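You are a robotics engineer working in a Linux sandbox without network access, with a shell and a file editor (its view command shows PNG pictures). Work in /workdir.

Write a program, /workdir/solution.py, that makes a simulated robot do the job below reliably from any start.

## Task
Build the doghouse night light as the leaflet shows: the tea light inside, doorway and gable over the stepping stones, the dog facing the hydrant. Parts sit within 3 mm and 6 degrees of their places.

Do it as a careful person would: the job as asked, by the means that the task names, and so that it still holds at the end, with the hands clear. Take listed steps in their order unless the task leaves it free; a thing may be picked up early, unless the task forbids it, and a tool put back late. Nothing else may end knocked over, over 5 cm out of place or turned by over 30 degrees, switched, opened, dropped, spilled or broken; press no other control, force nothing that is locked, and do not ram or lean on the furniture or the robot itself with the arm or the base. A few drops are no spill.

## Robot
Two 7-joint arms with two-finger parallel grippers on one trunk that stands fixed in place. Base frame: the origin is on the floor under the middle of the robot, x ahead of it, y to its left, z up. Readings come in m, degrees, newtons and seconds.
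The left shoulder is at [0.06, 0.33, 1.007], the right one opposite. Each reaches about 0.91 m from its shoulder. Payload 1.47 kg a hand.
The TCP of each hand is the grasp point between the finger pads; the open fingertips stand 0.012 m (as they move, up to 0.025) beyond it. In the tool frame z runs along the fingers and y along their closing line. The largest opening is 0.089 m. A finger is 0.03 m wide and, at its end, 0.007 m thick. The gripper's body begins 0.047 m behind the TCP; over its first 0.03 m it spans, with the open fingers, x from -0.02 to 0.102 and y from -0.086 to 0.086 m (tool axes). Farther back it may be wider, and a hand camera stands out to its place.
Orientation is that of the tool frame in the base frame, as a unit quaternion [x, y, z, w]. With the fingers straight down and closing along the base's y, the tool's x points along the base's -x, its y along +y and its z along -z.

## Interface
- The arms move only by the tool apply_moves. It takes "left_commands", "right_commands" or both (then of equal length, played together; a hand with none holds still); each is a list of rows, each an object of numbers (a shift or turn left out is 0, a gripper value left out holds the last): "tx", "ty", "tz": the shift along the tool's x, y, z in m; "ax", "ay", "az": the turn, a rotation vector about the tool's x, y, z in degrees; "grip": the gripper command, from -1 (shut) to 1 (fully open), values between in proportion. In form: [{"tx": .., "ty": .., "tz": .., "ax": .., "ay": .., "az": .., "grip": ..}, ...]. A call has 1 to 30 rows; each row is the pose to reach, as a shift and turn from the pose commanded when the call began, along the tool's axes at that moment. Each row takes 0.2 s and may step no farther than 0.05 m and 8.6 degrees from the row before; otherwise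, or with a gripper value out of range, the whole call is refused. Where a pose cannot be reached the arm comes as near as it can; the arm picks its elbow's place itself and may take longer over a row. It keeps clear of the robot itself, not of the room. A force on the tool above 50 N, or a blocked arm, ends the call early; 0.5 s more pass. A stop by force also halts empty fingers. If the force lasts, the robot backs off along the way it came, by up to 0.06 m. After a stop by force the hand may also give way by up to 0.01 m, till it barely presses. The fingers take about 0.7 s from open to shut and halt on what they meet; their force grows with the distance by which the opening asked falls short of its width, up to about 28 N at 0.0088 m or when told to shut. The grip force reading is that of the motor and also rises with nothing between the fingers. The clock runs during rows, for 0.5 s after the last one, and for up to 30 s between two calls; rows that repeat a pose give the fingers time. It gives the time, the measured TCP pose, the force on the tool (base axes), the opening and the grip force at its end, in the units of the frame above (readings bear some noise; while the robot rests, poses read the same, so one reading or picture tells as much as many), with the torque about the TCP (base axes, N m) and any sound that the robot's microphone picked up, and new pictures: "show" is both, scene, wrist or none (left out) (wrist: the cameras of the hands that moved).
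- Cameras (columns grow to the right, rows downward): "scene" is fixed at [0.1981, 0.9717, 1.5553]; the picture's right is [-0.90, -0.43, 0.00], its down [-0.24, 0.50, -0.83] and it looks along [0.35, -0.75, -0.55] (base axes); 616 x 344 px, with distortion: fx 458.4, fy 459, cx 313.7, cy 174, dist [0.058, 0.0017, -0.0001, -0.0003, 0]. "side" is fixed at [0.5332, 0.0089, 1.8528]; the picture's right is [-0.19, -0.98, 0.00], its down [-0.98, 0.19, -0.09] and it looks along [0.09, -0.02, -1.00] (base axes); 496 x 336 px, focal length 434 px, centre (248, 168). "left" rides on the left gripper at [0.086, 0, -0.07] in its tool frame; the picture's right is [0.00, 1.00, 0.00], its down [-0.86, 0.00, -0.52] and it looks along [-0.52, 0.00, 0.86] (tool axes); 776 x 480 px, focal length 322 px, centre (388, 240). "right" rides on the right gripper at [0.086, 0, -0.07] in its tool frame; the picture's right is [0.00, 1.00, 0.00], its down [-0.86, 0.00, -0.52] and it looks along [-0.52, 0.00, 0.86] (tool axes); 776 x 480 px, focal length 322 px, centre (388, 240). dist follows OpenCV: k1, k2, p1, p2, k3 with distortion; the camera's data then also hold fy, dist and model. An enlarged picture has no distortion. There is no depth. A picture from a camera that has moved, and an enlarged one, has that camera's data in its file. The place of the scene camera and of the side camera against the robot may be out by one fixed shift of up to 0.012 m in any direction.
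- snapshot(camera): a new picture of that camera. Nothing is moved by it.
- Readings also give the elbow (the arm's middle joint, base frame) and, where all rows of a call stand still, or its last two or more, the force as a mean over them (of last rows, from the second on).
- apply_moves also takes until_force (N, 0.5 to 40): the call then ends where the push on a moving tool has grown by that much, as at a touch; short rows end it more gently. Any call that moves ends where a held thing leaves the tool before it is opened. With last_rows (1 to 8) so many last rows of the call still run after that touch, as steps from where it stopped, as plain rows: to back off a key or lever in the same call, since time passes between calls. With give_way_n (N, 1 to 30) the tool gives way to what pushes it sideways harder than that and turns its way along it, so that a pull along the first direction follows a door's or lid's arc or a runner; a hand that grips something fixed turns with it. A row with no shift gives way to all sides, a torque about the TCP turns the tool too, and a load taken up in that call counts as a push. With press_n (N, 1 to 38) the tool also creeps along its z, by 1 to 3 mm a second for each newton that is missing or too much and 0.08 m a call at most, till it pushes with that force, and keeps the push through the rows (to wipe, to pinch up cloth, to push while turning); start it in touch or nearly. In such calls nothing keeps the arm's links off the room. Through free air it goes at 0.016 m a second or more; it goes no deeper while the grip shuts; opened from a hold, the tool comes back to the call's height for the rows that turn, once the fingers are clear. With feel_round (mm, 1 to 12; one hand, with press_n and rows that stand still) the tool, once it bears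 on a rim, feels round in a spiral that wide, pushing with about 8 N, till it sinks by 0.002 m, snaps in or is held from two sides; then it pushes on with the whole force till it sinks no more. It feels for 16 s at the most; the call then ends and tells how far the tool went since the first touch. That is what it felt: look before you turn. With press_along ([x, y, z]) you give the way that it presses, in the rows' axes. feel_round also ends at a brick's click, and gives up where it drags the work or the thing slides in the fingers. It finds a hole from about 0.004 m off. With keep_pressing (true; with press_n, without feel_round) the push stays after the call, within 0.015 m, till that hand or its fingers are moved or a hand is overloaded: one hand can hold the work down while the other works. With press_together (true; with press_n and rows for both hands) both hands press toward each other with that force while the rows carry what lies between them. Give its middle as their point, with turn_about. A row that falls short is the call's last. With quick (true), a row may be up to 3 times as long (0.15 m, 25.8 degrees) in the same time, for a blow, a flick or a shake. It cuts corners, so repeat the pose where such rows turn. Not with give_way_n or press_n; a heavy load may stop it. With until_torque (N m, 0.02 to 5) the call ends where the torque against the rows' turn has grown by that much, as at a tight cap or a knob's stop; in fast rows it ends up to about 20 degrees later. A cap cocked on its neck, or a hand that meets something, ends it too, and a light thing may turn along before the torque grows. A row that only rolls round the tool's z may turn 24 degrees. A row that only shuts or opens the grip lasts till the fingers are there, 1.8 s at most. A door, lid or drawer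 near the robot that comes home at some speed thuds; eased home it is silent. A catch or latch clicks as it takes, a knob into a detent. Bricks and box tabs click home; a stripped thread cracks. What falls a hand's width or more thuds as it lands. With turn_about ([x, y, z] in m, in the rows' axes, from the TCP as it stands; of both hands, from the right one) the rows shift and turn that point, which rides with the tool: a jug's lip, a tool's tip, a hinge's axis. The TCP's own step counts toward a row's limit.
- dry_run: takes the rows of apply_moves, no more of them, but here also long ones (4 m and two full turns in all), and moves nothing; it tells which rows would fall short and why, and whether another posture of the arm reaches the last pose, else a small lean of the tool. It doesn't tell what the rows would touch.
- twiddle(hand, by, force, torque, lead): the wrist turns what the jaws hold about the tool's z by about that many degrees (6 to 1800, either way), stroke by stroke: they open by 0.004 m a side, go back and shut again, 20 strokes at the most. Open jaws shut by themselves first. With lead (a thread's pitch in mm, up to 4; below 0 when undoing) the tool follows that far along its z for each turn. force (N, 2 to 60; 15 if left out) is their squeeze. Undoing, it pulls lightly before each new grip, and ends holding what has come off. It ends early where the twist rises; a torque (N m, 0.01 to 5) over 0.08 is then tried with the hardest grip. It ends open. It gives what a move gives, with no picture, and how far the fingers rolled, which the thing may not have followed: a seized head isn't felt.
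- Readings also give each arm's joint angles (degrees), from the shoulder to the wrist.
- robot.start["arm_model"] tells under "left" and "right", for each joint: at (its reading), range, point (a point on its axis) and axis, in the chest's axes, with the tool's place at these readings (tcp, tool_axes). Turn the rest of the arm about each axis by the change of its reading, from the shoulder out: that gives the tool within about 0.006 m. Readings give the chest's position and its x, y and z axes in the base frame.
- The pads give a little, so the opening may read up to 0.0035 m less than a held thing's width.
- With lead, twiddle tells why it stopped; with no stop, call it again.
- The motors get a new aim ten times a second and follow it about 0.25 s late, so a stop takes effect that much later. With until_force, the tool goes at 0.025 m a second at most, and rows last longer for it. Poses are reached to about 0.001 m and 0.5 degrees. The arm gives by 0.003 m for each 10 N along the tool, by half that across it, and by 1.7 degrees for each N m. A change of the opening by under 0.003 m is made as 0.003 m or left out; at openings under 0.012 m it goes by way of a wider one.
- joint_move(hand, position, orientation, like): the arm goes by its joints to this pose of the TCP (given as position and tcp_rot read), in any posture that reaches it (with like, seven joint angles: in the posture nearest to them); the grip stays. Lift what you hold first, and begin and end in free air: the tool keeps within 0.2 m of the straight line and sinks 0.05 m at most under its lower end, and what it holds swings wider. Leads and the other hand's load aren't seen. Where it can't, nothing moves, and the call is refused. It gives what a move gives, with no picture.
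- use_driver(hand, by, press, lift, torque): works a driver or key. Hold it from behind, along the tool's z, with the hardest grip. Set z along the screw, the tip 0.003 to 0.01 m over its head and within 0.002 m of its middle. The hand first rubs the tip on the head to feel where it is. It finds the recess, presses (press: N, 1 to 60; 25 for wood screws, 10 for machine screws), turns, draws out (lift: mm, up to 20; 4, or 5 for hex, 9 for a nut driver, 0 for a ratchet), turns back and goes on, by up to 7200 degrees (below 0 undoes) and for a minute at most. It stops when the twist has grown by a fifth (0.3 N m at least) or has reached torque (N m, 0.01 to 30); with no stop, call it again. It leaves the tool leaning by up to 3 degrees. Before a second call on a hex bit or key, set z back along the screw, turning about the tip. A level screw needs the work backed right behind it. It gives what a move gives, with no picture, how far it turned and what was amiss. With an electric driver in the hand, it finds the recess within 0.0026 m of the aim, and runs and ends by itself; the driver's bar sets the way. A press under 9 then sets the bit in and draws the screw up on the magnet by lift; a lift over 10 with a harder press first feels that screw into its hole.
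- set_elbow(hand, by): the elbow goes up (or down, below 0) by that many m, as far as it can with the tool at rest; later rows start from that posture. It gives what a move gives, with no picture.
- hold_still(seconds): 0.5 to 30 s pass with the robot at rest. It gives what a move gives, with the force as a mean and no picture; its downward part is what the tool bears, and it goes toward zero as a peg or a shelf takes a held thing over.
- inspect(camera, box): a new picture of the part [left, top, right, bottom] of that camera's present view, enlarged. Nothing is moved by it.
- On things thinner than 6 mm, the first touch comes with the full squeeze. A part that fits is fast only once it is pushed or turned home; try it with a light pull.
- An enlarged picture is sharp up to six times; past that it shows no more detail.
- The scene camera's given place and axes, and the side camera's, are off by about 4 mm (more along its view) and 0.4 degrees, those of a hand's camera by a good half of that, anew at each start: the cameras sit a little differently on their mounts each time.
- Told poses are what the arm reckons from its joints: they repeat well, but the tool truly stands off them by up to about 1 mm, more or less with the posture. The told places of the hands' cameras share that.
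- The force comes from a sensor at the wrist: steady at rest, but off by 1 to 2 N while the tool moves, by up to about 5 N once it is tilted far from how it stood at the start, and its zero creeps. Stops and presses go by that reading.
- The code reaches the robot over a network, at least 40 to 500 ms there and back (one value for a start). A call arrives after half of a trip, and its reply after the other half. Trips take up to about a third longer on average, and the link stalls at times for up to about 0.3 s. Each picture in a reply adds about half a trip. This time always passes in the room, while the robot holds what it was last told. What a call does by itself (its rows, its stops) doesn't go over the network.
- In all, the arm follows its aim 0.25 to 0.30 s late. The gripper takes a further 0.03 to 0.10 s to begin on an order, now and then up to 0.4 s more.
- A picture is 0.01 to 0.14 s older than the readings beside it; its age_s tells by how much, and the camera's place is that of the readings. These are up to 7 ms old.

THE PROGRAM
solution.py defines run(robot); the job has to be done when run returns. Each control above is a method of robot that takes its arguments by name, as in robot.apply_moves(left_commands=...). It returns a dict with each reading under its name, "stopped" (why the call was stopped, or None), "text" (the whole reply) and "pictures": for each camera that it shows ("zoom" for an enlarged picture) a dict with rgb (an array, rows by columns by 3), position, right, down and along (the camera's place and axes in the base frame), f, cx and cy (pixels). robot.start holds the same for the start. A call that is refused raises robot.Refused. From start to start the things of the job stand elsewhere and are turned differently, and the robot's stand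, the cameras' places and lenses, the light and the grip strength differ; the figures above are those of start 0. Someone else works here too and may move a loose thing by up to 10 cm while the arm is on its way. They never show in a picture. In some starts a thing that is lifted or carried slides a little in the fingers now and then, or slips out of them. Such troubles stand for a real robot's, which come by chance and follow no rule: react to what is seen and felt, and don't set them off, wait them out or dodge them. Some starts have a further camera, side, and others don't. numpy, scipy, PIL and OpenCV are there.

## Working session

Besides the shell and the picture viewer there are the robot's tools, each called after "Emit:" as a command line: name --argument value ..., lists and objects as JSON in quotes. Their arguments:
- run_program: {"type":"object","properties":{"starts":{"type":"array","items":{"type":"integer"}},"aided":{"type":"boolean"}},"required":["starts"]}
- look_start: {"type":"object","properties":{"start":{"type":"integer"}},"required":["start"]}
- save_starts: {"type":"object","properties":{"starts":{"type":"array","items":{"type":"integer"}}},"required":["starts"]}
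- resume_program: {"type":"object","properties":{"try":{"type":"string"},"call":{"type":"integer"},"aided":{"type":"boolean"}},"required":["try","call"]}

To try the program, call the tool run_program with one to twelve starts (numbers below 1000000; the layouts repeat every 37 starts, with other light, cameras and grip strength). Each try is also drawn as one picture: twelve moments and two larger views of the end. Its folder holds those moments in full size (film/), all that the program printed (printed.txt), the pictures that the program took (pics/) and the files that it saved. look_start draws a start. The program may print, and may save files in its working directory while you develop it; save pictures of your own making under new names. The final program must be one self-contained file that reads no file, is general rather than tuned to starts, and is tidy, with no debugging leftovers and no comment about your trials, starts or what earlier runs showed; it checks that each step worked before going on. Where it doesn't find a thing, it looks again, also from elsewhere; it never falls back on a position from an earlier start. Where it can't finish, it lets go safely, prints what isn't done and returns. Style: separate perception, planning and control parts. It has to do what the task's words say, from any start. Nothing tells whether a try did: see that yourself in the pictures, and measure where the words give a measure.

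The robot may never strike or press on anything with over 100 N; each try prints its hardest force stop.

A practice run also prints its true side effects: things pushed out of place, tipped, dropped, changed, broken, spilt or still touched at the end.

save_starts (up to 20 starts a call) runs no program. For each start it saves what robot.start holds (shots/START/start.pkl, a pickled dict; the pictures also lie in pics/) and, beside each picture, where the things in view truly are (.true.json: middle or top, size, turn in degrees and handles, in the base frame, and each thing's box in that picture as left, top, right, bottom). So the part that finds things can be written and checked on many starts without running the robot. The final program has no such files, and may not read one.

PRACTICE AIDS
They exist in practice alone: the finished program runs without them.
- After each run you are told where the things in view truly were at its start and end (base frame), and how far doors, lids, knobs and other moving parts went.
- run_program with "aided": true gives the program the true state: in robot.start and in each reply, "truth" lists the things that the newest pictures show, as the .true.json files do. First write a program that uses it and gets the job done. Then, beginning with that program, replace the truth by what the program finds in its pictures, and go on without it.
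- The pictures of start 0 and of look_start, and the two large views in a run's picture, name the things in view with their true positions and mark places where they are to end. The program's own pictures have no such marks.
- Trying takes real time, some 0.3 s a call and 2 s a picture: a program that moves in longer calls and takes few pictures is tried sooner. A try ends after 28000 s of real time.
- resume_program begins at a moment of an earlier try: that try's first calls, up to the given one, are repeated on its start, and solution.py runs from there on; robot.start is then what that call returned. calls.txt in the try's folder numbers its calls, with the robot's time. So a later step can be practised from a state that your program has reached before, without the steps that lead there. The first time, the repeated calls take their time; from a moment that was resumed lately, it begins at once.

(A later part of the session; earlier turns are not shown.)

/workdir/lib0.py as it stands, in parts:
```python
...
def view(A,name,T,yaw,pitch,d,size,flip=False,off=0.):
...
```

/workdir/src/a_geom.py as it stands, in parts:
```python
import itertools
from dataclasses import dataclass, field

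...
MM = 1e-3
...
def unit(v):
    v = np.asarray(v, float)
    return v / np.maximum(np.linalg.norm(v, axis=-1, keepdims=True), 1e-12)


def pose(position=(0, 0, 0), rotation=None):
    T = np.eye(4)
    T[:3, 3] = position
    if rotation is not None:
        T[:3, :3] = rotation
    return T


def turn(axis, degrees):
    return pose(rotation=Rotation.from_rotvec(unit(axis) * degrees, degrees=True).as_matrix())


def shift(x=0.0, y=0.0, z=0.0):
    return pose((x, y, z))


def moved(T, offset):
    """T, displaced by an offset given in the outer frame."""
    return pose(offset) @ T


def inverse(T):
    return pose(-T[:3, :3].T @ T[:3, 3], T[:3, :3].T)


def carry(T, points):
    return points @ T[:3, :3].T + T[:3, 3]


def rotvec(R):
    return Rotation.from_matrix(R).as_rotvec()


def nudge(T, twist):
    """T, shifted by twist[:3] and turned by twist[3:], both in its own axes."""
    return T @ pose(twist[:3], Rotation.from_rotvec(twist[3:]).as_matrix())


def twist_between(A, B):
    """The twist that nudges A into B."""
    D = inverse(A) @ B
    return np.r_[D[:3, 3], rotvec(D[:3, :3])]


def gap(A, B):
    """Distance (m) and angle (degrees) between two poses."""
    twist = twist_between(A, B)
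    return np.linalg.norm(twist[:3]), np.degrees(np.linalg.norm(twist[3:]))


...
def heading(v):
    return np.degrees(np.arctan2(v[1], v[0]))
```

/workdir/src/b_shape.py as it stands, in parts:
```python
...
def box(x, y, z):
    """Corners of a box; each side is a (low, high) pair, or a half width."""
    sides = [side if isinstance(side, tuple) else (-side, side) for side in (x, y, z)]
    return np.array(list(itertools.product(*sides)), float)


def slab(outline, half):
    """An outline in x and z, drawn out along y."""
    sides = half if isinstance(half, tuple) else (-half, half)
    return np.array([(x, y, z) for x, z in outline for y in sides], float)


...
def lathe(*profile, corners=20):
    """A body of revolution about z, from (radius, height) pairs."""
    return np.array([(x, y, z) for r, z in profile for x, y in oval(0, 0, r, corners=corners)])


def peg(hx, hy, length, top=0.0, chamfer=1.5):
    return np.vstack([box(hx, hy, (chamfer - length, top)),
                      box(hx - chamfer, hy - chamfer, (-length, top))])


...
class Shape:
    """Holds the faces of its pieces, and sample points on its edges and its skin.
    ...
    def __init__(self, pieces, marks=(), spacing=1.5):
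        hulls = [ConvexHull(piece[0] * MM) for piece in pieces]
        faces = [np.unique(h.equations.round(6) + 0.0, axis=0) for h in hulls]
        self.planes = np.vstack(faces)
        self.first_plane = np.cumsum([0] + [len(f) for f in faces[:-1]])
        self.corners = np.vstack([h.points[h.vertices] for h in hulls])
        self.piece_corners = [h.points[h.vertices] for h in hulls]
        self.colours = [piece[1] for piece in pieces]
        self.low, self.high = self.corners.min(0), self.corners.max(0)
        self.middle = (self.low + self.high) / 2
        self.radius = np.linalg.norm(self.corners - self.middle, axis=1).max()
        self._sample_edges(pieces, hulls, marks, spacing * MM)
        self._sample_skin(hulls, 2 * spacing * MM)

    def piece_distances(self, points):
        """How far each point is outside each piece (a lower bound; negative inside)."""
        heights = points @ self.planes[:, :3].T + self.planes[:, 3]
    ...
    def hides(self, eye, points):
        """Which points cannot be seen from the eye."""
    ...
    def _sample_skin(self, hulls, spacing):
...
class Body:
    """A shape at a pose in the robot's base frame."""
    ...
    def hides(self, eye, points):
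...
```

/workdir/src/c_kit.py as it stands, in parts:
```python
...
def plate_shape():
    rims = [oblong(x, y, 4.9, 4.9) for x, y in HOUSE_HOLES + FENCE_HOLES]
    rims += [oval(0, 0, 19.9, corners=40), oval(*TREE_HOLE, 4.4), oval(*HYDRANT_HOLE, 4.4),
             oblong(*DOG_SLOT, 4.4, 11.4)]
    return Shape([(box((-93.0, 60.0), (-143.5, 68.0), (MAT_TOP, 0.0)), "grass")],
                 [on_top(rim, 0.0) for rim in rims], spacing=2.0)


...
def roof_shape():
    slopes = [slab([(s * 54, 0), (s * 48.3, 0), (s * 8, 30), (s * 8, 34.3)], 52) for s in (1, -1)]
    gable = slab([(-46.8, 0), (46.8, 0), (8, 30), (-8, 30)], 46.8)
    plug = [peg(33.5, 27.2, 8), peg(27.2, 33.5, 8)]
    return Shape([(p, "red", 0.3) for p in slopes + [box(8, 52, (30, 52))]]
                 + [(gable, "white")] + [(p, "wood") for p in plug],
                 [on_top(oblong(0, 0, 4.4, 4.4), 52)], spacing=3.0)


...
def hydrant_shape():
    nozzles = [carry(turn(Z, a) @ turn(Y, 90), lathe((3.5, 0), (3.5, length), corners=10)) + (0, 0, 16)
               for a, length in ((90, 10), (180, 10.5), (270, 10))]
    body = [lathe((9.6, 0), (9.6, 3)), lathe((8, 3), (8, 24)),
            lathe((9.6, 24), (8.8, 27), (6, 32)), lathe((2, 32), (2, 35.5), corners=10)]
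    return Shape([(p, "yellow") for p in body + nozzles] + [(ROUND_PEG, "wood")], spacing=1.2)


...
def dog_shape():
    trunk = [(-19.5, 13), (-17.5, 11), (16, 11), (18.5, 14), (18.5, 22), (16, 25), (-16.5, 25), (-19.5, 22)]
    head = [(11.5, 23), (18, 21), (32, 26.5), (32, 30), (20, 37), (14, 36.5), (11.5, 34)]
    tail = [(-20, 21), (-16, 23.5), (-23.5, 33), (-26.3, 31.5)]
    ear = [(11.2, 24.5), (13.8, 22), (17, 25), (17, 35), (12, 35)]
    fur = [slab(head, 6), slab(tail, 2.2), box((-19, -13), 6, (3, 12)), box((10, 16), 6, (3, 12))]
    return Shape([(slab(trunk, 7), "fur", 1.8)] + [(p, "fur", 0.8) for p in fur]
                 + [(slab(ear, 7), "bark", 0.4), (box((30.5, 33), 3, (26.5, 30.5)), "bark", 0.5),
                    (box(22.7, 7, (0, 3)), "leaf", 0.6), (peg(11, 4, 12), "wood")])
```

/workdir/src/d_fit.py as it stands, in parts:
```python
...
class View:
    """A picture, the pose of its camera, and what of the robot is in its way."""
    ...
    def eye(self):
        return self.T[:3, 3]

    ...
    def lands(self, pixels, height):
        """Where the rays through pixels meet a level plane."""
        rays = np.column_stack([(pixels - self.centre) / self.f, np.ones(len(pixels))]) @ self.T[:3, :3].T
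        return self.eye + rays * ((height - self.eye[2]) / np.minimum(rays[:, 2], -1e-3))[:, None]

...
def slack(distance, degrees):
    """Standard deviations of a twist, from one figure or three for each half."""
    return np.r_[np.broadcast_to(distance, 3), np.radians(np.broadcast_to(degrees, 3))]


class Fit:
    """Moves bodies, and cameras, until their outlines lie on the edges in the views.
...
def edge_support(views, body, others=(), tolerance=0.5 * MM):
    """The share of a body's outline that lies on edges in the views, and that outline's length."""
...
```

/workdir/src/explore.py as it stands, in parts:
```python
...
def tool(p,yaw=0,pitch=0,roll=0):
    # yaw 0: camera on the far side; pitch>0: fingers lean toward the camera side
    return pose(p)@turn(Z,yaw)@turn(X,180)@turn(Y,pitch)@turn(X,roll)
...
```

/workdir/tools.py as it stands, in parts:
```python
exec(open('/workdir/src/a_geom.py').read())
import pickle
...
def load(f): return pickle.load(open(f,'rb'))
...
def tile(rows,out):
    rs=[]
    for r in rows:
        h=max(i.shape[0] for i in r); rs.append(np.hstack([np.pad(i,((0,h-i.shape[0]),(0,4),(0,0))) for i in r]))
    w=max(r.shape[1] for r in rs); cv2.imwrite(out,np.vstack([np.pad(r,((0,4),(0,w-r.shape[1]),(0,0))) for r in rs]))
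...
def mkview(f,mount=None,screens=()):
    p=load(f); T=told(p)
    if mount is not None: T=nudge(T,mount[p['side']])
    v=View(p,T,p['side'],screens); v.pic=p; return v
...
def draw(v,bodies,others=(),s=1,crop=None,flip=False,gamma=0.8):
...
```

View /workdir/tmp/m1.png

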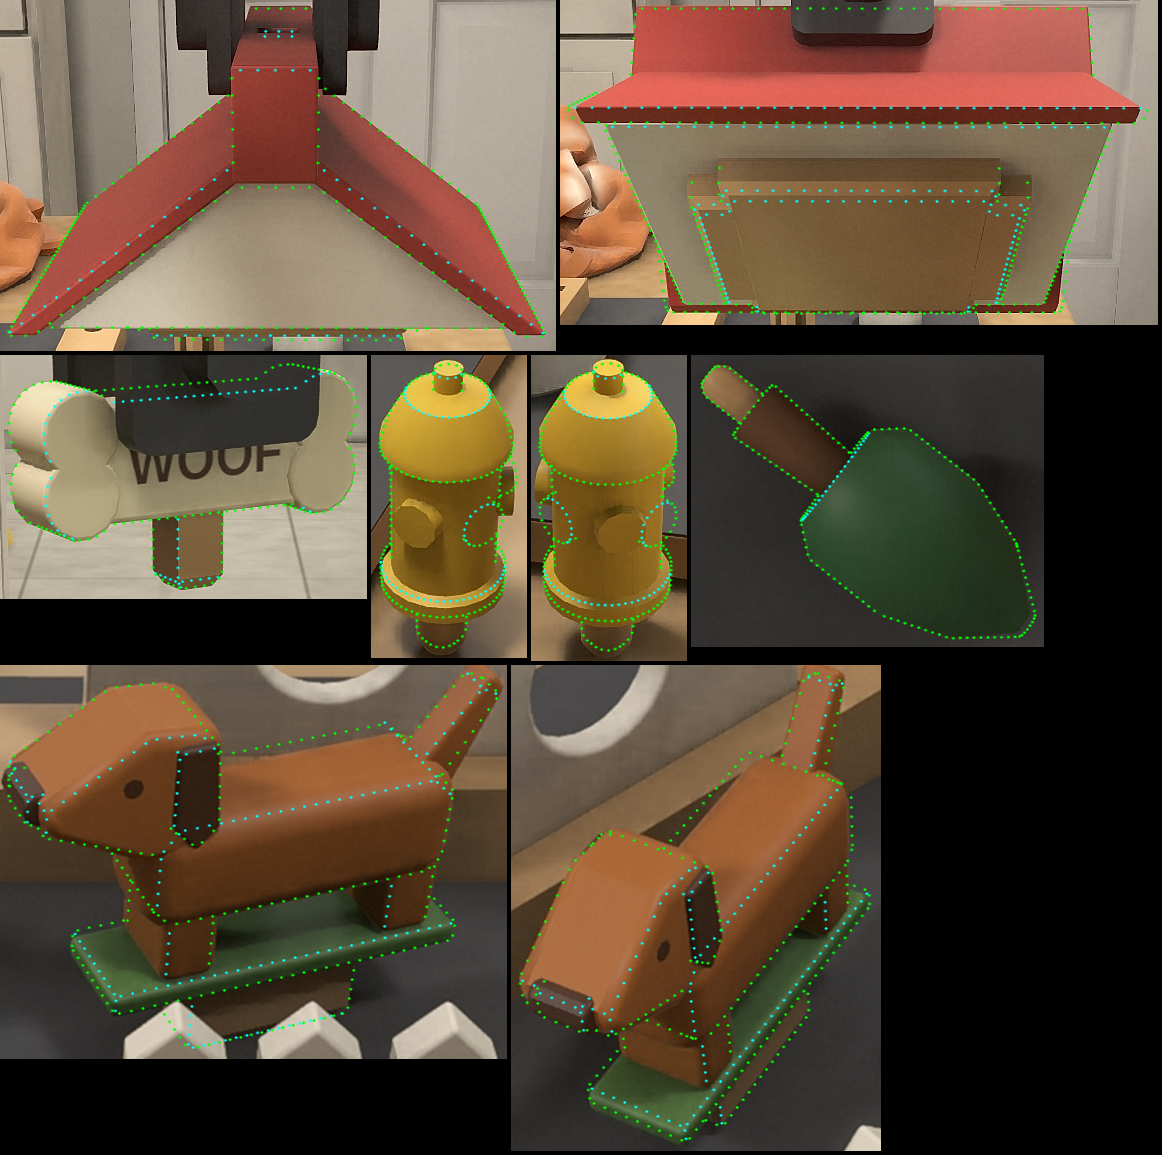

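```bash
cd /workdir && python3 - <<'EOF'
s=open('src/c_kit.py').read()
s=s.replace('(s * 54, 0), (s * 48.3, 0), (s * 8, 30), (s * 8, 34.3)','(s * 53.6, 0), (s * 48.3, 0), (s * 8, 30.3), (s * 8, 34.4)').replace('box(8, 52, (30, 52))','box(8, 52, (30.5, 52))').replace('(8, 30), (-8, 30)','(8, 30.5), (-8, 30.5)').replace('peg(33.5, 27.2, 8), peg(27.2, 33.5, 8)','peg(33.5, 27.4, 8), peg(27.4, 33.5, 8)')
s=s.replace('+ (0, 0, 16)','+ (0, 0, 17)').replace('lathe((8, 3), (8, 24))','lathe((8, 3), (8, 25))').replace('lathe((9.6, 24), (8.8, 27), (6, 32)), lathe((2, 32), (2, 35.5), corners=10)','lathe((9.6, 25), (8.8, 28), (6, 33)), lathe((2, 33), (2, 36.5), corners=10)')
s=s.replace('(16, 25), (-16.5, 25)','(16, 24.5), (-16.5, 24.5)').replace('(slab(trunk, 7), "fur", 1.8)','(slab(trunk, 6), "fur", 1.8)').replace('box((-19, -13), 6, (3, 12)), box((10, 16), 6, (3, 12))','box((-19, -13), 5.5, (3, 12)), box((10, 16), 5.5, (3, 12))')
s+='''

def leaflet_shape():
    sheet = carry(turn(Y, 30), box((0, 3), 210, (0, 298))) + (0, 0, 4)
    return Shape([(sheet, "white"), (box((0, 190), 210, (0, 3)), "white")], spacing=8.0)
'''
open('src/c_kit.py','w').write(s)
s=open('src/a_geom.py').read().replace('import itertools\n','import functools\nimport itertools\n')
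open('src/a_geom.py','w').write(s)
EOF
cat > src/f_robot.py <<'EOF'


# ======================================================================
# The robot's own shape and kinematics
# ======================================================================

MAX_OPENING = 88.5 * MM
CAMERA_IN_TOOL = pose((0.086, 0, -0.07)) @ turn(Y, -31.18) @ turn(Z, 90)


def fingertip(opening):
    """How far the fingertips stand beyond the TCP: they swing on links 55 mm long."""
    return np.sqrt((55 * MM) ** 2 - (opening / 2 - 8 * MM) ** 2) - 29.5 * MM


def finger_pieces(opening_mm, swell=0.0):
    w, tip = opening_mm / 2, fingertip(opening_mm * MM) / MM
    pivot = tip - 45.5
    knee = [np.interp(w, (2, 11, 22, 44.4), v) for v in ((56, 64, 73, 87), (-39, -43, -49, -67))]
    face = [(s * (x + swell), z + swell) for s in (1, -1) for x, z in ((13, tip), (15, tip - 2), (15, tip - 43))]
    link = [(w + 19, pivot + 2), (w + 36, pivot - 11), knee, (50, -85), (w + 10, pivot - 8)]
    finger = [slab(face, (w - swell / 3, w + 7.5 + swell)),
              box(9 + swell, (w + 7, w + 14 + swell), (tip - 43, tip - 7 + swell)),
              np.vstack([box(15 + swell, (w + 1.5, w + 19 + swell), (pivot - 6, pivot + 7 + swell)),
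                         box(14, (12, 27), (-76, -75))]),
              np.array([(x, y, z) for y, z in link for x in (-8 - swell, 8 + swell)])]
    return [(piece * (1, s, 1), "black") for s in (1, -1) for piece in finger]


@functools.lru_cache(maxsize=None)
def _hand_shape(opening_mm, as_screen):
    if as_screen:
        return Shape(finger_pieces(opening_mm, swell=1.5), spacing=20.0)
    casing = [np.vstack([box(24, 50, (-48, -46)), box(38, 50, (-150, -120))]),
              box((-60, -30), 18, (-119, -77)), box(42, (-42, 54), (-182, -150)),
              lathe((45, -290), (42, -182), corners=8),
              carry(turn(Y, -31.18), box(14, 14, (-27, 1))) + (86, 0, -70),
              np.vstack([box((36, 38), 6, (-126, -112)), box((84, 90), 6, (-92, -84))])]
    return Shape(finger_pieces(opening_mm) + [(piece, "black") for piece in casing], spacing=5.0)


def hand_shape(opening, as_screen=False):
    """The gripper at an opening; as a screen, only its fingers, a little too large."""
    return _hand_shape(int(round(np.clip(opening, 0, MAX_OPENING) / MM)), as_screen)


class Chain:
    """Kinematics of one arm, for many postures at a time."""

    def __init__(self, model, chest):
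        self.rest = np.radians(model["at"])
        self.limits = np.radians(model["range"])
        self.points = carry(chest, np.array(model["point"]))
        self.axes = unit(np.array(model["axis"]) @ chest[:3, :3].T)
        axes = Rotation.from_matrix(np.array(model["tool_axes"]).T).as_matrix()
        self.tool = chest @ pose(model["tcp"], axes)
        self.shoulder = self.points[0]

    def forward(self, q):
        """Tool poses, and a point on each joint's axis and that axis."""
        n = len(q)
        R, t = np.tile(np.eye(3), (n, 1, 1)), np.zeros((n, 3))
        points, axes = np.empty((n, 7, 3)), np.empty((n, 7, 3))
        for j in range(7):
            points[:, j], axes[:, j] = R @ self.points[j] + t, R @ self.axes[j]
            K = np.cross(np.eye(3), self.axes[j])
            a = (q[:, j] - self.rest[j])[:, None, None]
            R = R @ (np.eye(3) + np.sin(a) * K + (1 - np.cos(a)) * (K @ K))
            t = points[:, j] - R @ self.points[j]
        T = np.tile(np.eye(4), (n, 1, 1))
        T[:, :3, :3], T[:, :3, 3] = R @ self.tool[:3, :3], R @ self.tool[:3, 3] + t
        return T, points, axes

    def solve(self, targets, near=None):
        """Postures for an array of tool poses, elbow up or near a given one, and which are met."""
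        targets = np.asarray(targets)
        q = self._guess(targets) if near is None else np.tile(near, (len(targets), 1))
        met = np.zeros(len(q), bool)
        busy = np.flatnonzero(np.linalg.norm(targets[:, :3, 3] - 0.247 * targets[:, :3, 2]
                                             - self.shoulder, axis=1) < 0.725)
        for _ in range(30):
            if not len(busy):
                break
            step, error = self._descend(q[busy], targets[busy], relax=near is None)
            q[busy] += step
            q[:, :6] = np.clip(q[:, :6], self.limits[:6, 0] + 0.1, self.limits[:6, 1] - 0.1)
            q[:, 3] = np.maximum(q[:, 3], np.radians(30))
            met[busy] = error < 0.7 * MM
            busy = busy[(error > 0.05 * MM) | (np.abs(step).max(1) > 0.01)]
        if near is None:
            q[:, 6] = (q[:, 6] + np.pi) % (2 * np.pi) - np.pi
        return q, met & (np.abs(q[:, 6]) < self.limits[6, 1] - (0.2 if near is None else 0.03))

    def spheres(self, q):
        """Centres (for each posture) and radii of spheres that cover the arm and the hand."""
        T, points, axes = self.forward(q)
        elbow, wrist, flange = points[:, 3], points[:, 4], points[:, 6]
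        forearm = axes[:, 4] * np.sum((elbow - wrist) * axes[:, 4], 1, keepdims=True)
        cover = [(points[:, 0] + k * (elbow - points[:, 0]), 0.075) for k in (0, 0.33, 0.67, 1)]
        cover += [(wrist + k * forearm, 0.06) for k in (0.8, 0.6, 0.4, 0.2)]
        cover += [(wrist, 0.075), (flange - 0.09 * T[:, :3, 2], 0.06), (flange - 0.03 * T[:, :3, 2], 0.06)]
        cover += [(T[:, :3, 3] + T[:, :3, :3] @ p, r) for p, r in (
            ((0, 0, -0.11), 0.065), ((0, 0.04, -0.055), 0.05), ((0, -0.04, -0.055), 0.05),
            ((0, 0.03, 0), 0.035), ((0, -0.03, 0), 0.035), ((0.088, 0, -0.082), 0.028))]
        return np.stack([c for c, _ in cover], 1), np.array([r for _, r in cover])

    def _guess(self, targets):
        reach = targets[:, :3, 3] - 0.2 * targets[:, :3, 2] - self.shoulder
        q = np.tile(np.radians([0.0, 15, 0, 105, 0, 60, 0]), (len(targets), 1))
        q[:, 0] = np.arctan2(reach[:, 1], reach[:, 0]) * np.sign(self.axes[0, 2])
        T, _, axes = self.forward(q)
        swing = np.cross(T[:, :3, 2], targets[:, :3, 2])
        swing = unit(swing) * np.arccos(np.clip(np.sum(T[:, :3, 2] * targets[:, :3, 2], 1), -1, 1))[:, None]
        wanted = Rotation.from_rotvec(-swing).apply(targets[:, :3, 0].copy())
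        q[:, 6] = np.arctan2(np.sum(np.cross(T[:, :3, 0], wanted) * axes[:, 6], 1),
                             np.sum(T[:, :3, 0] * wanted, 1))
        return q

    def _descend(self, q, targets, relax):
        T, points, axes = self.forward(q)
        spin = rotvec(targets[:, :3, :3] @ T[:, :3, :3].transpose(0, 2, 1))
        error = np.hstack([targets[:, :3, 3] - T[:, :3, 3], 0.3 * spin])
        J = np.concatenate([np.cross(axes, T[:, None, :3, 3] - points), 0.3 * axes], 2)
        drift = np.zeros_like(q)
        if relax:
            drift[:, 2] = -0.5 * q[:, 2]
        rest = error - np.einsum("nj,njk->nk", drift, J)
        gram = J.transpose(0, 2, 1) @ J + 1e-4 * np.eye(6)
        step = drift + (J @ np.linalg.solve(gram, rest[..., None]))[..., 0]
        step *= np.minimum(1, 0.4 / np.maximum(np.abs(step).max(1, keepdims=True), 1e-9))
        return step, np.linalg.norm(error, axis=1)
EOF
cat > src/g_motion.py <<'EOF'


# ======================================================================
# Planning: clearance, paths and viewpoints
# ======================================================================

LINK_SPHERES = 9


def pokes(a, b, margin):
    """Whether an edge or a corner of body a comes within margin of body b."""
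    points = carry(inverse(b.T) @ a.T, a.shape.probes)
    points = points[np.all((points > b.shape.low - margin) & (points < b.shape.high + margin), 1)]
    return len(points) > 0 and b.shape.distance(points).min() < margin


def collides(body, obstacles, margin):
    """Whether a body comes within margin of any of the obstacles."""
    if not obstacles:
        return False
    reach = body.distance(np.array([o.middle for o in obstacles])) - margin
    near = [o for o, r in zip(obstacles, reach) if r < o.shape.radius]
    return any(pokes(body, o, margin) or pokes(o, body, margin) for o in near)


def arms_clear(arm, q, other, other_q, margin=0.025):
    """For each posture of an arm, whether it clears the other arm and the robot's stand."""
    centres, radii = arm.chain.spheres(q)
    theirs, their_radii = other.chain.spheres(other_q)
    apart = np.linalg.norm(centres[:, :, None, None] - theirs, axis=-1) - their_radii - radii[:, None, None]
    hand = centres[:, LINK_SPHERES - 1:]
    off_column = np.linalg.norm(hand[..., :2] - arm.chain.shoulder[:2], axis=-1).min(1) > 0.17
    off_stand = ((hand[..., 0] > 0.27) | (hand[..., 2] > 0.88)).all(1)
    return (apart.min((1, 2, 3)) > margin) & off_column & off_stand


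def links_clear(arm, q, obstacles):
    """For each posture, whether the arm's links clear the room."""
    centres, radii = arm.chain.spheres(q)
    centres, radii = centres[:, 3:LINK_SPHERES], radii[3:LINK_SPHERES]
    room = np.min([o.distance(centres.reshape(-1, 3)) for o in obstacles], 0) if obstacles else np.inf
    return np.broadcast_to(room, centres[..., 0].size).reshape(len(q), -1).__gt__(radii + 0.005).all(1)


def hand_bodies(arm, T):
    """The hand, and what it holds, with the tool at T."""
    held = [Body(arm.load.shape, T @ arm.grasp)] if arm.load else []
    return [Body(hand_shape(arm.opening), T), *held]


def postures_clear(arm, q, obstacles, margins, other):
    if other and not arms_clear(arm, q, other, other.q[None]).all():
        return False
    if not links_clear(arm, q, obstacles).all():
        return False
    tools = arm.chain.forward(q)[0]
    return not any(collides(body, obstacles, margin)
                   for T, margin in zip(tools, np.broadcast_to(margins, len(q)))
                   for body in hand_bodies(arm, T))


def joint_line(arm, q0, q1):
    """Postures between two, so close that the hand sweeps about a centimetre from one to the next."""
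    coarse = arm.chain.spheres(np.linspace(q0, q1, 9))[0]
    sweep = np.linalg.norm(np.diff(coarse, axis=0), axis=2).max(1).sum()
    return np.linspace(q0, q1, int(sweep / 0.012) + 2)


def raised_postures(arm, T, q):
    """Postures that hold the tool above T, drawn back where the arm's reach asks for it."""
    back = unit((arm.chain.shoulder - T[:3, 3]) * (1, 1, 0))
    found = []
    for height in (0.04, 0.1, 0.18):
        options, met = arm.chain.solve([moved(T, height * (Z + k * back)) for k in (0, 0.3, 0.7)], near=q)
        found += list(options[met][:1])
    return found


def plan_path(arm, goal, goal_q, obstacles, other):
    """Postures from the present one to goal_q that keep clear of everything, or None."""
    ups, downs = raised_postures(arm, arm.T, arm.q), raised_postures(arm, goal, goal_q)
    routes = [[arm.q, *up, *via, *down, goal_q] for via in ([], [arm.home_q])
              for up in [[]] + [[q] for q in ups] for down in [[]] + [[q] for q in downs]]
    routes.sort(key=lambda route: sum(travel_cost(a, b) for a, b in zip(route, route[1:])))
    ends = np.array([arm.T[:3, 3], goal[:3, 3]])
    legs = {}

    def leg(a, b):
        if (id(a), id(b)) not in legs:
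            q = joint_line(arm, a, b)
            from_ends = np.linalg.norm(arm.chain.forward(q)[0][:, None, :3, 3] - ends, axis=2).min(1)
            margins = np.clip(0.25 * from_ends - 1 * MM, -1 * MM, 0.02)
            legs[id(a), id(b)] = q[1:] if postures_clear(arm, q[1:], obstacles, margins[1:], other) else None
        return legs[id(a), id(b)]

    for route in routes:
        if all(leg(a, b) is not None for a, b in zip(route, route[1:])):
            return np.vstack([leg(a, b) for a, b in zip(route, route[1:])])
    return None


def travel_cost(q0, q1):
    """Roughly the seconds that a move between postures takes."""
    return np.linalg.norm((np.asarray(q1) - q0) * (2.2, 2.2, 1.0, 1.8, 1.3, 1.3, 1.4), axis=-1)


def direction(azimuth, elevation):
    """The direction of a look toward an azimuth, so many degrees below the horizon."""
    a, e = np.radians([azimuth, elevation])
    return np.array([np.cos(a) * np.cos(e), np.sin(a) * np.cos(e), -np.sin(e)])


def camera_poses(target, azimuth, elevation, distance, rolls, lifts):
    """Camera poses that show the target `lift` degrees above the picture's middle, clear of the fingers."""
    along = direction(azimuth, elevation)
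    right = direction(azimuth - 90, 0)
    upright = pose(target - distance * along, np.column_stack([right, np.cross(along, right), along]))
    return [upright @ turn(Z, roll) @ turn(X, -lift) for roll in rolls for lift in lifts]


def viewing_postures(arm, cameras, obstacles, other):
    """Yields (cost, tool pose, posture) for those camera poses that the arm can take, cheapest first."""
    tools = np.array(cameras) @ inverse(CAMERA_IN_TOOL)
    q, met = arm.chain.solve(tools)
    strain = np.maximum(np.abs(q[:, 4]) - 1.0, 0) * 3 + np.maximum(0.25 - q[:, 5], 0) * 5
    cost = travel_cost(arm.q, q) + strain
    met &= q[:, 5] > 0.05
    for i in sorted(np.flatnonzero(met), key=lambda i: cost[i]):
        if postures_clear(arm, q[i:i + 1], obstacles, 0.02, other):
            yield cost[i], tools[i], q[i]
EOF
cat > src/i_arm.py <<'EOF'


# ======================================================================
# Control: one arm with its gripper and its camera
# ======================================================================

PICTURE_SIZE = np.array([776, 480])
ROW_KEYS = ("tx", "ty", "tz", "ax", "ay", "az")


class Trouble(Exception):
    """A step did not work out; the job may still go on in another way."""


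class Arm:
    def __init__(self, robot, side):
        self.robot, self.side = robot, side
        chest = pose(robot.start["chest position"], np.array(robot.start["chest axes"]).T)
        self.chain = Chain(robot.start["arm_model"][side], chest)
        self.focal = robot.start["pictures"][side]["f"]
        self.home = pose(self.chain.shoulder + (0.36, 0, 0.03)) @ turn(X, 180) @ turn(Y, 20)
        self.home_q = self.chain.solve([self.home])[0][0]
        self.mount = np.zeros(6)
        self.load = self.grasp = None
        self.note(robot.start)

    def note(self, reply):
        self.T = pose(reply[f"{self.side}_position"],
                      Rotation.from_quat(reply[f"{self.side}_tcp_rot"]).as_matrix())
        self.q = np.radians(reply[f"{self.side}_joint angles"])
        self.opening = reply[f"{self.side}_grip_width"]
        self.force = np.array(reply[f"{self.side}_ft_force"])
        if self.load:
            self.load.T = self.T @ self.grasp
        return reply

    def command(self, rows, **options):
        """Plays rows; tells why they were stopped, if they were."""
        return self.note(self.robot.apply_moves(**{f"{self.side}_commands": rows}, **options))["stopped"]

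    def follow(self, poses, **options):
        """Moves the tool through poses, one to a row, in as few calls as the limits allow."""
        poses, reached = list(poses), self.T
        while poses:
            rows, last = [], np.zeros(6)
            lag = inverse(reached)
            while poses and len(rows) < 30:
                twist = twist_between(np.eye(4), lag @ poses[0])
                if rows and np.linalg.norm(twist[3:] - last[3:]) > np.radians(8.5):
                    break
                rows.append(dict(zip(ROW_KEYS, map(float, np.r_[twist[:3], np.degrees(twist[3:])]))))
                last, reached = twist, poses.pop(0)
            stopped = self.command(rows, **options)
            if stopped:
                return stopped
            if gap(self.T, reached)[0] > 0.015:
                return "the arm fell short"
        return None

    def line(self, goal, step=0.02, **options):
        """Moves the tool straight to a pose, at most `step` metres a row."""
        twist = twist_between(self.T, goal)
        distance, angle = gap(self.T, goal)
        n = int(max(distance / step, angle / 6)) + 1
        return self.follow([nudge(self.T, twist * (k + 1) / n) for k in range(n)], **options)

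    def sweep(self, postures, goal):
        """Moves the tool along a planned path, starting and ending gently."""
        tools = np.concatenate([[self.T], self.chain.forward(postures[:-1])[0], [goal]])
        steps = np.array([twist_between(a, b) for a, b in zip(tools, tools[1:])])
        rows = np.maximum(np.linalg.norm(steps[:, :3], axis=1) / 0.042,
                          np.linalg.norm(steps[:, 3:], axis=1) / np.radians(7.5)) + 1e-6
        passed = np.r_[0, np.cumsum(rows)]
        speeds = np.ones(int(passed[-1]) + 3)
        speeds[[0, -1]], speeds[[1, -2]] = 0.25, 0.75
        poses = []
        for at in np.cumsum(speeds) / speeds.sum() * passed[-1]:
            i = min(np.searchsorted(passed, at, "right") - 1, len(steps) - 1)
            poses.append(nudge(tools[i], steps[i] * (at - passed[i]) / rows[i]))
        return self.follow(poses)

    def settle(self, goal, within=0.2 * MM):
        """Takes out what the arm lags behind a pose."""
        for _ in range(3):
            distance, angle = gap(self.T, goal)
            if distance < within and angle < 0.3:
                break
            self.line(goal)

    def unfold(self):
        """Goes home by its joints, which puts the elbow up; tells whether it could."""
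        try:
            self.note(self.robot.joint_move(
                hand=self.side, position=self.home[:3, 3].tolist(), like=np.degrees(self.home_q).tolist(),
                orientation=Rotation.from_matrix(self.home[:3, :3]).as_quat().tolist()))
        except self.robot.Refused:
            return False
        return True

    def open_to(self, opening):
        self.command([{"grip": float(np.clip(2 * opening / 0.0888 - 1, -1, 1))}])

    def shut(self):
        self.command([{"grip": -1.0}])

    @property
    def camera(self):
        return nudge(self.T @ CAMERA_IN_TOOL, self.mount)

    def picture(self, window=None):
        """A view of all that the camera sees, or an enlarged one of a window of it."""
        if window is None:
            picture = self.robot.snapshot(camera=self.side)["pictures"][self.side]
        else:
            picture = self.robot.inspect(camera=self.side, box=[int(v) for v in window])["pictures"]["zoom"]
        axes = np.column_stack([picture[key] for key in ("right", "down", "along")])
        told = pose(picture["position"], Rotation.from_matrix(axes).as_matrix())
        fingers = Body(hand_shape(self.opening, as_screen=True), self.T)
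        return View(picture, nudge(told, self.mount), self.side, [fingers])

    def close_up(self, points):
        """An enlarged view that holds these points."""
        local = carry(inverse(self.camera), np.asarray(points))
        pixels = PICTURE_SIZE / 2 + self.focal * local[:, :2] / np.maximum(local[:, 2:], 0.02)
        pixels = np.clip(pixels, 0, PICTURE_SIZE)
        half = PICTURE_SIZE / 2 * np.clip(np.max((np.ptp(pixels, axis=0) + 8) / PICTURE_SIZE), 1 / 6, 1)
        middle = np.clip((pixels.min(0) + pixels.max(0)) / 2, half, PICTURE_SIZE - half)
        return self.picture(np.r_[middle - half, middle + half])
EOF
python3 - <<'EOF'
s=open('/workdir/src/b_shape.py').read()
s=s.replace('''        self._sample_skin(hulls, 2 * spacing * MM)
''','''        self._sample_skin(hulls, 2 * spacing * MM)
        probes = np.vstack([self.corners, self.edge_point[~self.edge_is_mark]])
        self.probes = probes[np.sort(np.unique((probes / (2 * MM)).round(), axis=0, return_index=True)[1])]
''')
open('/workdir/src/b_shape.py','w').write(s)
s=open('/workdir/src/g_motion.py').read()
s=s.replace('''    room = np.min([o.distance(centres.reshape(-1, 3)) for o in obstacles], 0) if obstacles else np.inf
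    return np.broadcast_to(room, centres[..., 0].size).reshape(len(q), -1).__gt__(radii + 0.005).all(1)
''','''    room = np.min([o.distance(centres.reshape(-1, 3)) for o in obstacles], 0)
    return (room.reshape(len(q), -1) > radii + 0.005).all(1)
''')
open('/workdir/src/g_motion.py','w').write(s)
EOF
cat > tmp/t.py <<'EOF'
exec(open('tools.py').read())
for f in('f_robot','g_motion','i_arm'): exec(open(f'src/{f}.py').read())
import time
print(CAMERA_IN_TOOL)
d='runs/008_start0/'
def own(n):
    v=mkview(d+n+'.pkl'); b=Body(hand_shape(v.pic['widths']['right'],True),v.pic['tools']['right'])
    u=np.stack(np.meshgrid(np.arange(0,776,4),np.arange(0,480,4)),-1).reshape(-1,2); P=v.eye+(np.column_stack([(u-v.centre)/v.f,np.ones(len(u))])@v.T[:3,:3].T)
    h=b.hides(v.eye,P); im=v.rgb[:,:,::-1].copy(); im[u[h,1],u[h,0]]=(0,255,255); return im[200:]
def oth(n):
    v=mkview(d+n+'.pkl'); return draw(v,[Body(hand_shape(v.pic['widths']['right']),v.pic['tools']['right'])],crop=5,flip=True)
tile([[own('own_open'),own('own1')],[oth('g_side'),oth('g_back'),oth('g_back1')]],'tmp/m1.png')
class Fake: start=load('shots/0/start.pkl')
A=Arm(Fake,'left'); print(np.degrees(A.home_q),len(hand_shape(.03).probes),len(hand_shape(.03).planes))
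rng=np.random.default_rng(0); Ts=np.array([shift(*rng.uniform((.4,-.1,.78),(.85,.5,.9)))@turn(Z,rng.uniform(0,360))@turn(X,180)@turn(Y,rng.uniform(-50,60)) for _ in range(2000)])
t=time.time(); q,ok=A.chain.solve(Ts); print(time.time()-t,ok.mean(),np.degrees(q[ok]).min(0),np.degrees(q[ok]).max(0))
for x in (.72,.74,.76,.78): print(x,[int(A.chain.solve([shift(x,y,.83)@turn(Z,90)@turn(X,180)])[1][0]) for y in (.33,.2,.155,.105,0,-.05)])
EOF
python3 tmp/t.py
```

```text
[[ 0.     -0.8555 -0.5177  0.086 ]
 [ 1.      0.      0.      0.    ]
 [ 0.     -0.5177  0.8555 -0.07  ]
 [ 0.      0.      0.      1.    ]]
[ -0.0175 -39.5627  -0.0035 146.1187  -0.0035  53.4325   0.0003] 1238 110
0.07302713394165039 0.662 [-107.0983 -106.6341  -29.5833   30.     -139.4341  -84.574  -163.4142] [ 65.3519  80.0407  85.1746 175.2531 145.2001 121.9646 163.4737]
0.72 [1, 1, 1, 1, 0, 0]
0.74 [1, 1, 1, 1, 0, 0]
0.76 [1, 1, 0, 0, 0, 0]
0.78 [0, 0, 0, 0, 0, 0]
```

View /workdir/tmp/m1.png

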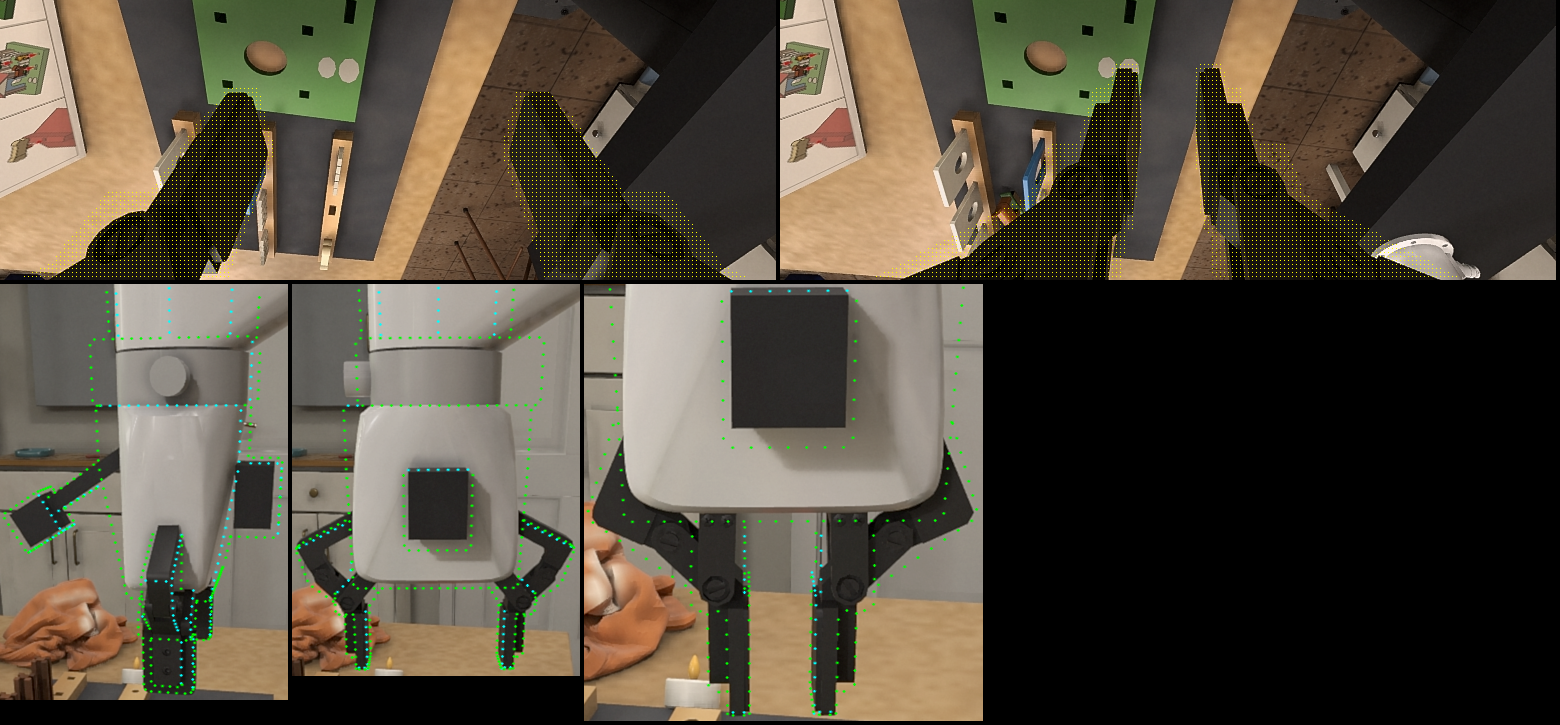

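```bash
cd /workdir && sed -i 's/box(42, (-42, 54), (-182, -150))/box(40, (-54, 40), (-182, -150))/' src/f_robot.py && sed -i 's/(0.36, 0, 0.03)) @ turn(X, 180) @ turn(Y, 20)/(0.40, 0, 0.03)) @ turn(X, 180) @ turn(Y, 15)/' src/i_arm.py
cat > tmp/collect.py <<'EOF'
import pickle,time
np.set_printoptions(precision=3,suppress=True,linewidth=150)
def find_plate(view,shape):
    rgb=view.rgb.astype(np.float32)+8
    green=((rgb[...,1]>1.12*rgb[...,0])&(rgb[...,1]>1.4*rgb[...,2])).astype(np.uint8)
    contours=cv2.findContours(cv2.morphologyEx(green,cv2.MORPH_OPEN,np.ones((3,3))),cv2.RETR_EXTERNAL,cv2.CHAIN_APPROX_NONE)[0]
    best=None
    for c in sorted(contours,key=cv2.contourArea)[-2:]:
        P=view.lands(c[:,0].astype(float),0.765)
        (x,y),(w,h),a=cv2.minAreaRect((P[:,:2]*1000).astype(np.float32))
        if max(w,h)<150: continue
        a=a+(90 if w>h else 0)
        for k in(0,180):
            b=Body(shape,shift(x*MM,y*MM,.769)@turn(Z,a+k)@shift(-shape.middle[0],-shape.middle[1],0))
            Fit([view],{b:slack(.01,(.3,.3,4))}).run((8,6,4,3,2,1.5))
            s=edge_support([view],b,tolerance=1.2*MM); print(w,h,a,s)
            if best is None or s[0]>best[0]: best=(s[0],b)
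    return best
def run(robot):
    L,R=Arm(robot,'left'),Arm(robot,'right'); oth={L:R,R:L}
    for a in sorted((L,R),key=lambda a:abs(a.T[1,3])): print('unfold',a.unfold(),np.degrees(a.q))
    obs=[Body(Shape([(box((330,1300),900,(700,850)),'wood')],spacing=50),np.eye(4)),Body(Shape([(box((830,1300),500,(700,1020)),'wood')],spacing=50),np.eye(4))]
    def look(a,P,az,el,d):
        cams=[c for dd in(d,d-.04,d+.04) for c in camera_poses(np.array(P),az,el,dd,(0,180),(16,))]
        for cost,T,q in viewing_postures(a,cams,obs,oth[a]):
            path=plan_path(a,T,q,obs,oth[a])
            if path is None: print('no path'); continue
            st=a.sweep(path,T); print(a.side,az,el,'cost',round(cost,1),st,np.round(gap(a.T,T),4),np.degrees(q).round(),np.degrees(a.q).round()); return True
        print('cannot look',a.side,az,el); return False
    def home(a):
        path=plan_path(a,a.home,a.home_q,obs,oth[a]); print('home',a.sweep(path,a.home),np.degrees(a.q).round())
    out=[]
    def keep(v,a): out.append(dict(rgb=cv2.imencode('.png',v.rgb)[1],f=v.f,cx=v.centre[0]+.5,cy=v.centre[1]+.5,T=v.T,side=a.side,tool=a.T,opening=a.opening,q=a.q,oq=oth[a].q))
    look(L,(.6,.05,.77),0,70,.45); v=L.picture(); keep(v,L)
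    s,plate=find_plate(v,plate_shape()); K=plate.T; print(K[:3,3],heading(K[:3,0]))
    obs[:]=[Body(Shape([(box((-240,700),900,(-60,75)),'wood')],spacing=50),K),Body(leaflet_shape(),K@shift(.17,-.03,-.0285))]
    for a,plan in((L,(((-.02,.2),0,60),((0,.1),-70,58),((.1,.22),180,85),((0,.27),70,62))),(R,(((-.02,-.27),0,60),((.03,-.25),70,58),((.12,-.3),180,85),((.03,-.38),-70,62)))):
        for (x,y),az,el in plan:
            if look(a,carry(K,np.array([x,y,0])),az,el,.42):
                for w in((0,0,469,290),(307,0,776,290)): keep(a.picture(w),a)
        if a is L: home(a)
    pickle.dump(dict(views=out,K=K),open('survey.pkl','wb'))
EOF
cat src/a_geom.py src/b_shape.py src/c_kit.py src/d_fit.py src/f_robot.py src/g_motion.py src/i_arm.py tmp/collect.py > solution.py
```

```text
(no output)
```

Emit:
run_program --starts '[0,1]'

```text
start 0: the program ran to its end; ended at 51 s after 26 calls; force stops 0; side effects: none; picture: runs/010_start0/film.png
truly, at the start (base frame, m): house post middle [0.745, -0.19, 0.794], turned -90.0 degrees; house post middle [0.745, -0.24, 0.794], turned -90.0 degrees; house post middle [0.745, -0.29, 0.794], turned -90.0 degrees; house post middle [0.745, -0.34, 0.794], turned -90.0 degrees; fence post middle [0.809, -0.265, 0.765], turned 64.0 degrees; fence post middle [0.689, -0.184, 0.776], turned -137.0 degrees; window wall middle [0.74, 0.155, 0.785], turned -90.0 degrees; window wall middle [0.74, 0.25, 0.785], turned -90.0 degrees; window wall middle [0.74, 0.345, 0.785], turned -90.0 degrees; doorway wall middle [0.655, 0.155, 0.785], turned -90.0 degrees; picket fence middle [0.655, 0.25, 0.77], turned -90.0 degrees; picket fence middle [0.655, 0.345, 0.77], turned -90.0 degrees; picket fence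 middle [0.565, 0.155, 0.77], turned -90.0 degrees; wooden dog middle [0.698, 0.264, 0.775], turned 110.0 degrees; bone sign middle [0.565, 0.345, 0.772], turned -90.0 degrees; doghouse roof middle [0.527, -0.257, 0.781], turned -155.0 degrees
truly, at the end (base frame, m): house post middle [0.745, -0.19, 0.794], turned -90.0 degrees; house post middle [0.745, -0.24, 0.794], turned -90.0 degrees; house post middle [0.745, -0.29, 0.794], turned -90.0 degrees; house post middle [0.745, -0.34, 0.794], turned -90.0 degrees; fence post middle [0.809, -0.265, 0.765], turned 64.0 degrees; fence post middle [0.689, -0.184, 0.776], turned -137.0 degrees; window wall middle [0.74, 0.155, 0.785], turned -90.0 degrees; window wall middle [0.74, 0.25, 0.785], turned -90.0 degrees; window wall middle [0.74, 0.345, 0.785], turned -90.0 degrees; doorway wall middle [0.655, 0.155, 0.785], turned -90.0 degrees; picket fence middle [0.655, 0.25, 0.77], turned -90.0 degrees; picket fence middle [0.655, 0.345, 0.77], turned -90.0 degrees; picket fence middle [0.565, 0.155, 0.77], turned -90.0 degrees; wooden dog middle [0.698, 0.264, 0.775], turned 110.0 degrees; bone sign middle [0.565, 0.345, 0.772], turned -90.0 degrees; doghouse roof middle [0.527, -0.257, 0.781], turned -155.0 degrees
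unfold True [  0.1 -27.1   0.  135.8  -0.2  56.4   0.2]
unfold True [  0.4 -27.   -0.2 135.6  -0.3  56.6   0.5]
left 0 70 cost 2.6 None [0.001 0.261] [ 47. -20.  -1. 134. -36.  46.  67.] [  4. -27.  37. 136. -11.  39.  49.]
216.24388122558594 158.69212341308594 179.99544525146484 (np.float64(0.49623494642165067), np.float64(0.9598998968160041))
216.24388122558594 158.69212341308594 179.99544525146484 (np.float64(0.9429824908320269), np.float64(0.9677181786710987))
[0.651 0.008 0.769] 0.07734731542145197
left 0 60 cost 1.6 None [0.001 0.256] [ 15. -41.   3. 165. -44.  16.  57.] [  4. -43.  20. 168. -16.  12.  38.]
left -70 58 cost 3.9 None [0.001 0.352] [  6.  11.   1.  92.  16.  69. 113.] [ -8.  12.  18.  92.  12.  68. 115.]
left 180 85 cost 3.0 None [0.    0.371] [10. 31. -0. 62. -2. 77. 10.] [ -5.  33.  24.  61. -16.  79.  16.]
left 70 62 cost 2.9 None [0.    0.464] [ 20.  21.  -0.  71. -13.  88. -90.] [ -9.  25.  42.  70. -29.  92. -81.]
home None [-27. -30.  22. 136.  14.  58. -12.]
cannot look right 0 60
right 70 58 cost 3.5 None [0.001 0.348] [ -8.  18.   1.  83.  17.  76. 100.] [-6. 18. -0. 83. 17. 76. 99.]
right 180 85 cost 2.6 None [0.    0.033] [ 3. 35. -0. 55. -1. 80.  3.] [-3. 36. 11. 55. -7. 80.  6.]
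right -70 62 cost 2.7 None [0.001 0.445] [ 12.  24.  -0.  61. -13.  93. -99.] [ -4.  25.  24.  60. -22.  96. -94.]

start 1: the program ran to its end; ended at 45 s after 26 calls; force stops 0; side effects: none; picture: runs/010_start1/film.png
truly, at the start (base frame, m): house post middle [0.745, -0.09, 0.794], turned -90.0 degrees; house post middle [0.745, -0.14, 0.794], turned -90.0 degrees; house post middle [0.745, -0.19, 0.794], turned -90.0 degrees; house post middle [0.745, -0.24, 0.794], turned -90.0 degrees; fence post middle [0.619, -0.26, 0.776], turned -147.0 degrees; fence post middle [0.807, -0.35, 0.765], turned 12.0 degrees; window wall middle [0.74, 0.255, 0.785], turned -90.0 degrees; window wall middle [0.74, 0.35, 0.785], turned -90.0 degrees; window wall middle [0.74, 0.445, 0.785], turned -90.0 degrees; doorway wall middle [0.655, 0.255, 0.785], turned -90.0 degrees; picket fence middle [0.655, 0.35, 0.77], turned -90.0 degrees; picket fence middle [0.655, 0.445, 0.77], turned -90.0 degrees; picket fence middle [0.565, 0.255, 0.77], turned -90.0 degrees; wooden dog middle [0.491, 0.151, 0.775], turned -46.0 degrees; bone sign middle [0.565, 0.445, 0.772], turned -90.0 degrees; doghouse roof middle [0.641, -0.149, 0.781], turned -29.0 degrees
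truly, at the end (base frame, m): house post middle [0.745, -0.09, 0.794], turned -90.0 degrees; house post middle [0.745, -0.14, 0.794], turned -90.0 degrees; house post middle [0.745, -0.19, 0.794], turned -90.0 degrees; house post middle [0.745, -0.24, 0.794], turned -90.0 degrees; fence post middle [0.619, -0.26, 0.776], turned -147.0 degrees; fence post middle [0.807, -0.35, 0.765], turned 12.0 degrees; window wall middle [0.74, 0.255, 0.785], turned -90.0 degrees; window wall middle [0.74, 0.35, 0.785], turned -90.0 degrees; window wall middle [0.74, 0.445, 0.785], turned -90.0 degrees; doorway wall middle [0.655, 0.255, 0.785], turned -90.0 degrees; picket fence middle [0.655, 0.35, 0.77], turned -90.0 degrees; picket fence middle [0.655, 0.445, 0.77], turned -90.0 degrees; picket fence middle [0.565, 0.255, 0.77], turned -90.0 degrees; wooden dog middle [0.491, 0.151, 0.775], turned -46.0 degrees; bone sign middle [0.565, 0.445, 0.772], turned -90.0 degrees; doghouse roof middle [0.641, -0.149, 0.781], turned -29.0 degrees
unfold True [  0.3 -27.2  -0.4 135.7   0.   56.5   0.2]
unfold True [ -0.5 -27.    0.5 135.6   0.2  56.5  -0.3]
left 0 70 cost 2.6 None [0.001 0.257] [ 47. -20.  -1. 134. -36.  46.  67.] [  3. -27.  38. 136. -11.  40.  49.]
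157.56158447265625 214.91094970703125 0.18144938349723816 (np.float64(0.9707359301406847), np.float64(0.9705116753358822))
157.56158447265625 214.91094970703125 0.18144938349723816 (np.float64(0.4762969689773124), np.float64(0.9674086970123184))
[0.647 0.11  0.768] 0.12648376370470854
cannot look left 0 60
left -70 58 cost 2.6 None [0.002 0.386] [ -5.  10.   1.  94.  17.  72. 102.] [-19.  11.  17.  94.  14.  71. 103.]
left 180 85 cost 2.9 None [0.001 0.295] [-0. 27. -0. 68.  0. 75. -0.] [-16.  29.  24.  68. -13.  76.   6.]
left 70 62 cost 2.9 None [0.001 0.345] [ 12.  14.  -0.  75. -13.  89. -98.] [-20.  18.  41.  74. -24.  92. -91.]
home None [-31. -30.  26. 135.  17.  58. -14.]
right 0 60 cost 2.5 None [0.002 0.484] [ 32. -43.   1. 159. -45.  32.  66.] [  6. -49.  28. 163.  -6.  23.  37.]
right 70 58 cost 4.1 None [0.001 0.359] [  3.  17.   1.  85.  16.  72. 110.] [-14.  18.  21.  86.  10.  71. 114.]
right 180 85 cost 3.1 None [0.001 0.141] [13. 40. -0. 48. -2. 83. 13.] [  0.  42.  27.  47. -21.  85.  20.]
right -70 62 cost 2.9 None [0.001 0.426] [ 44.  41.  -1.  51. -40. 104. 108.] [ 39.  41.   9.  52. -46. 106. 111.]
```

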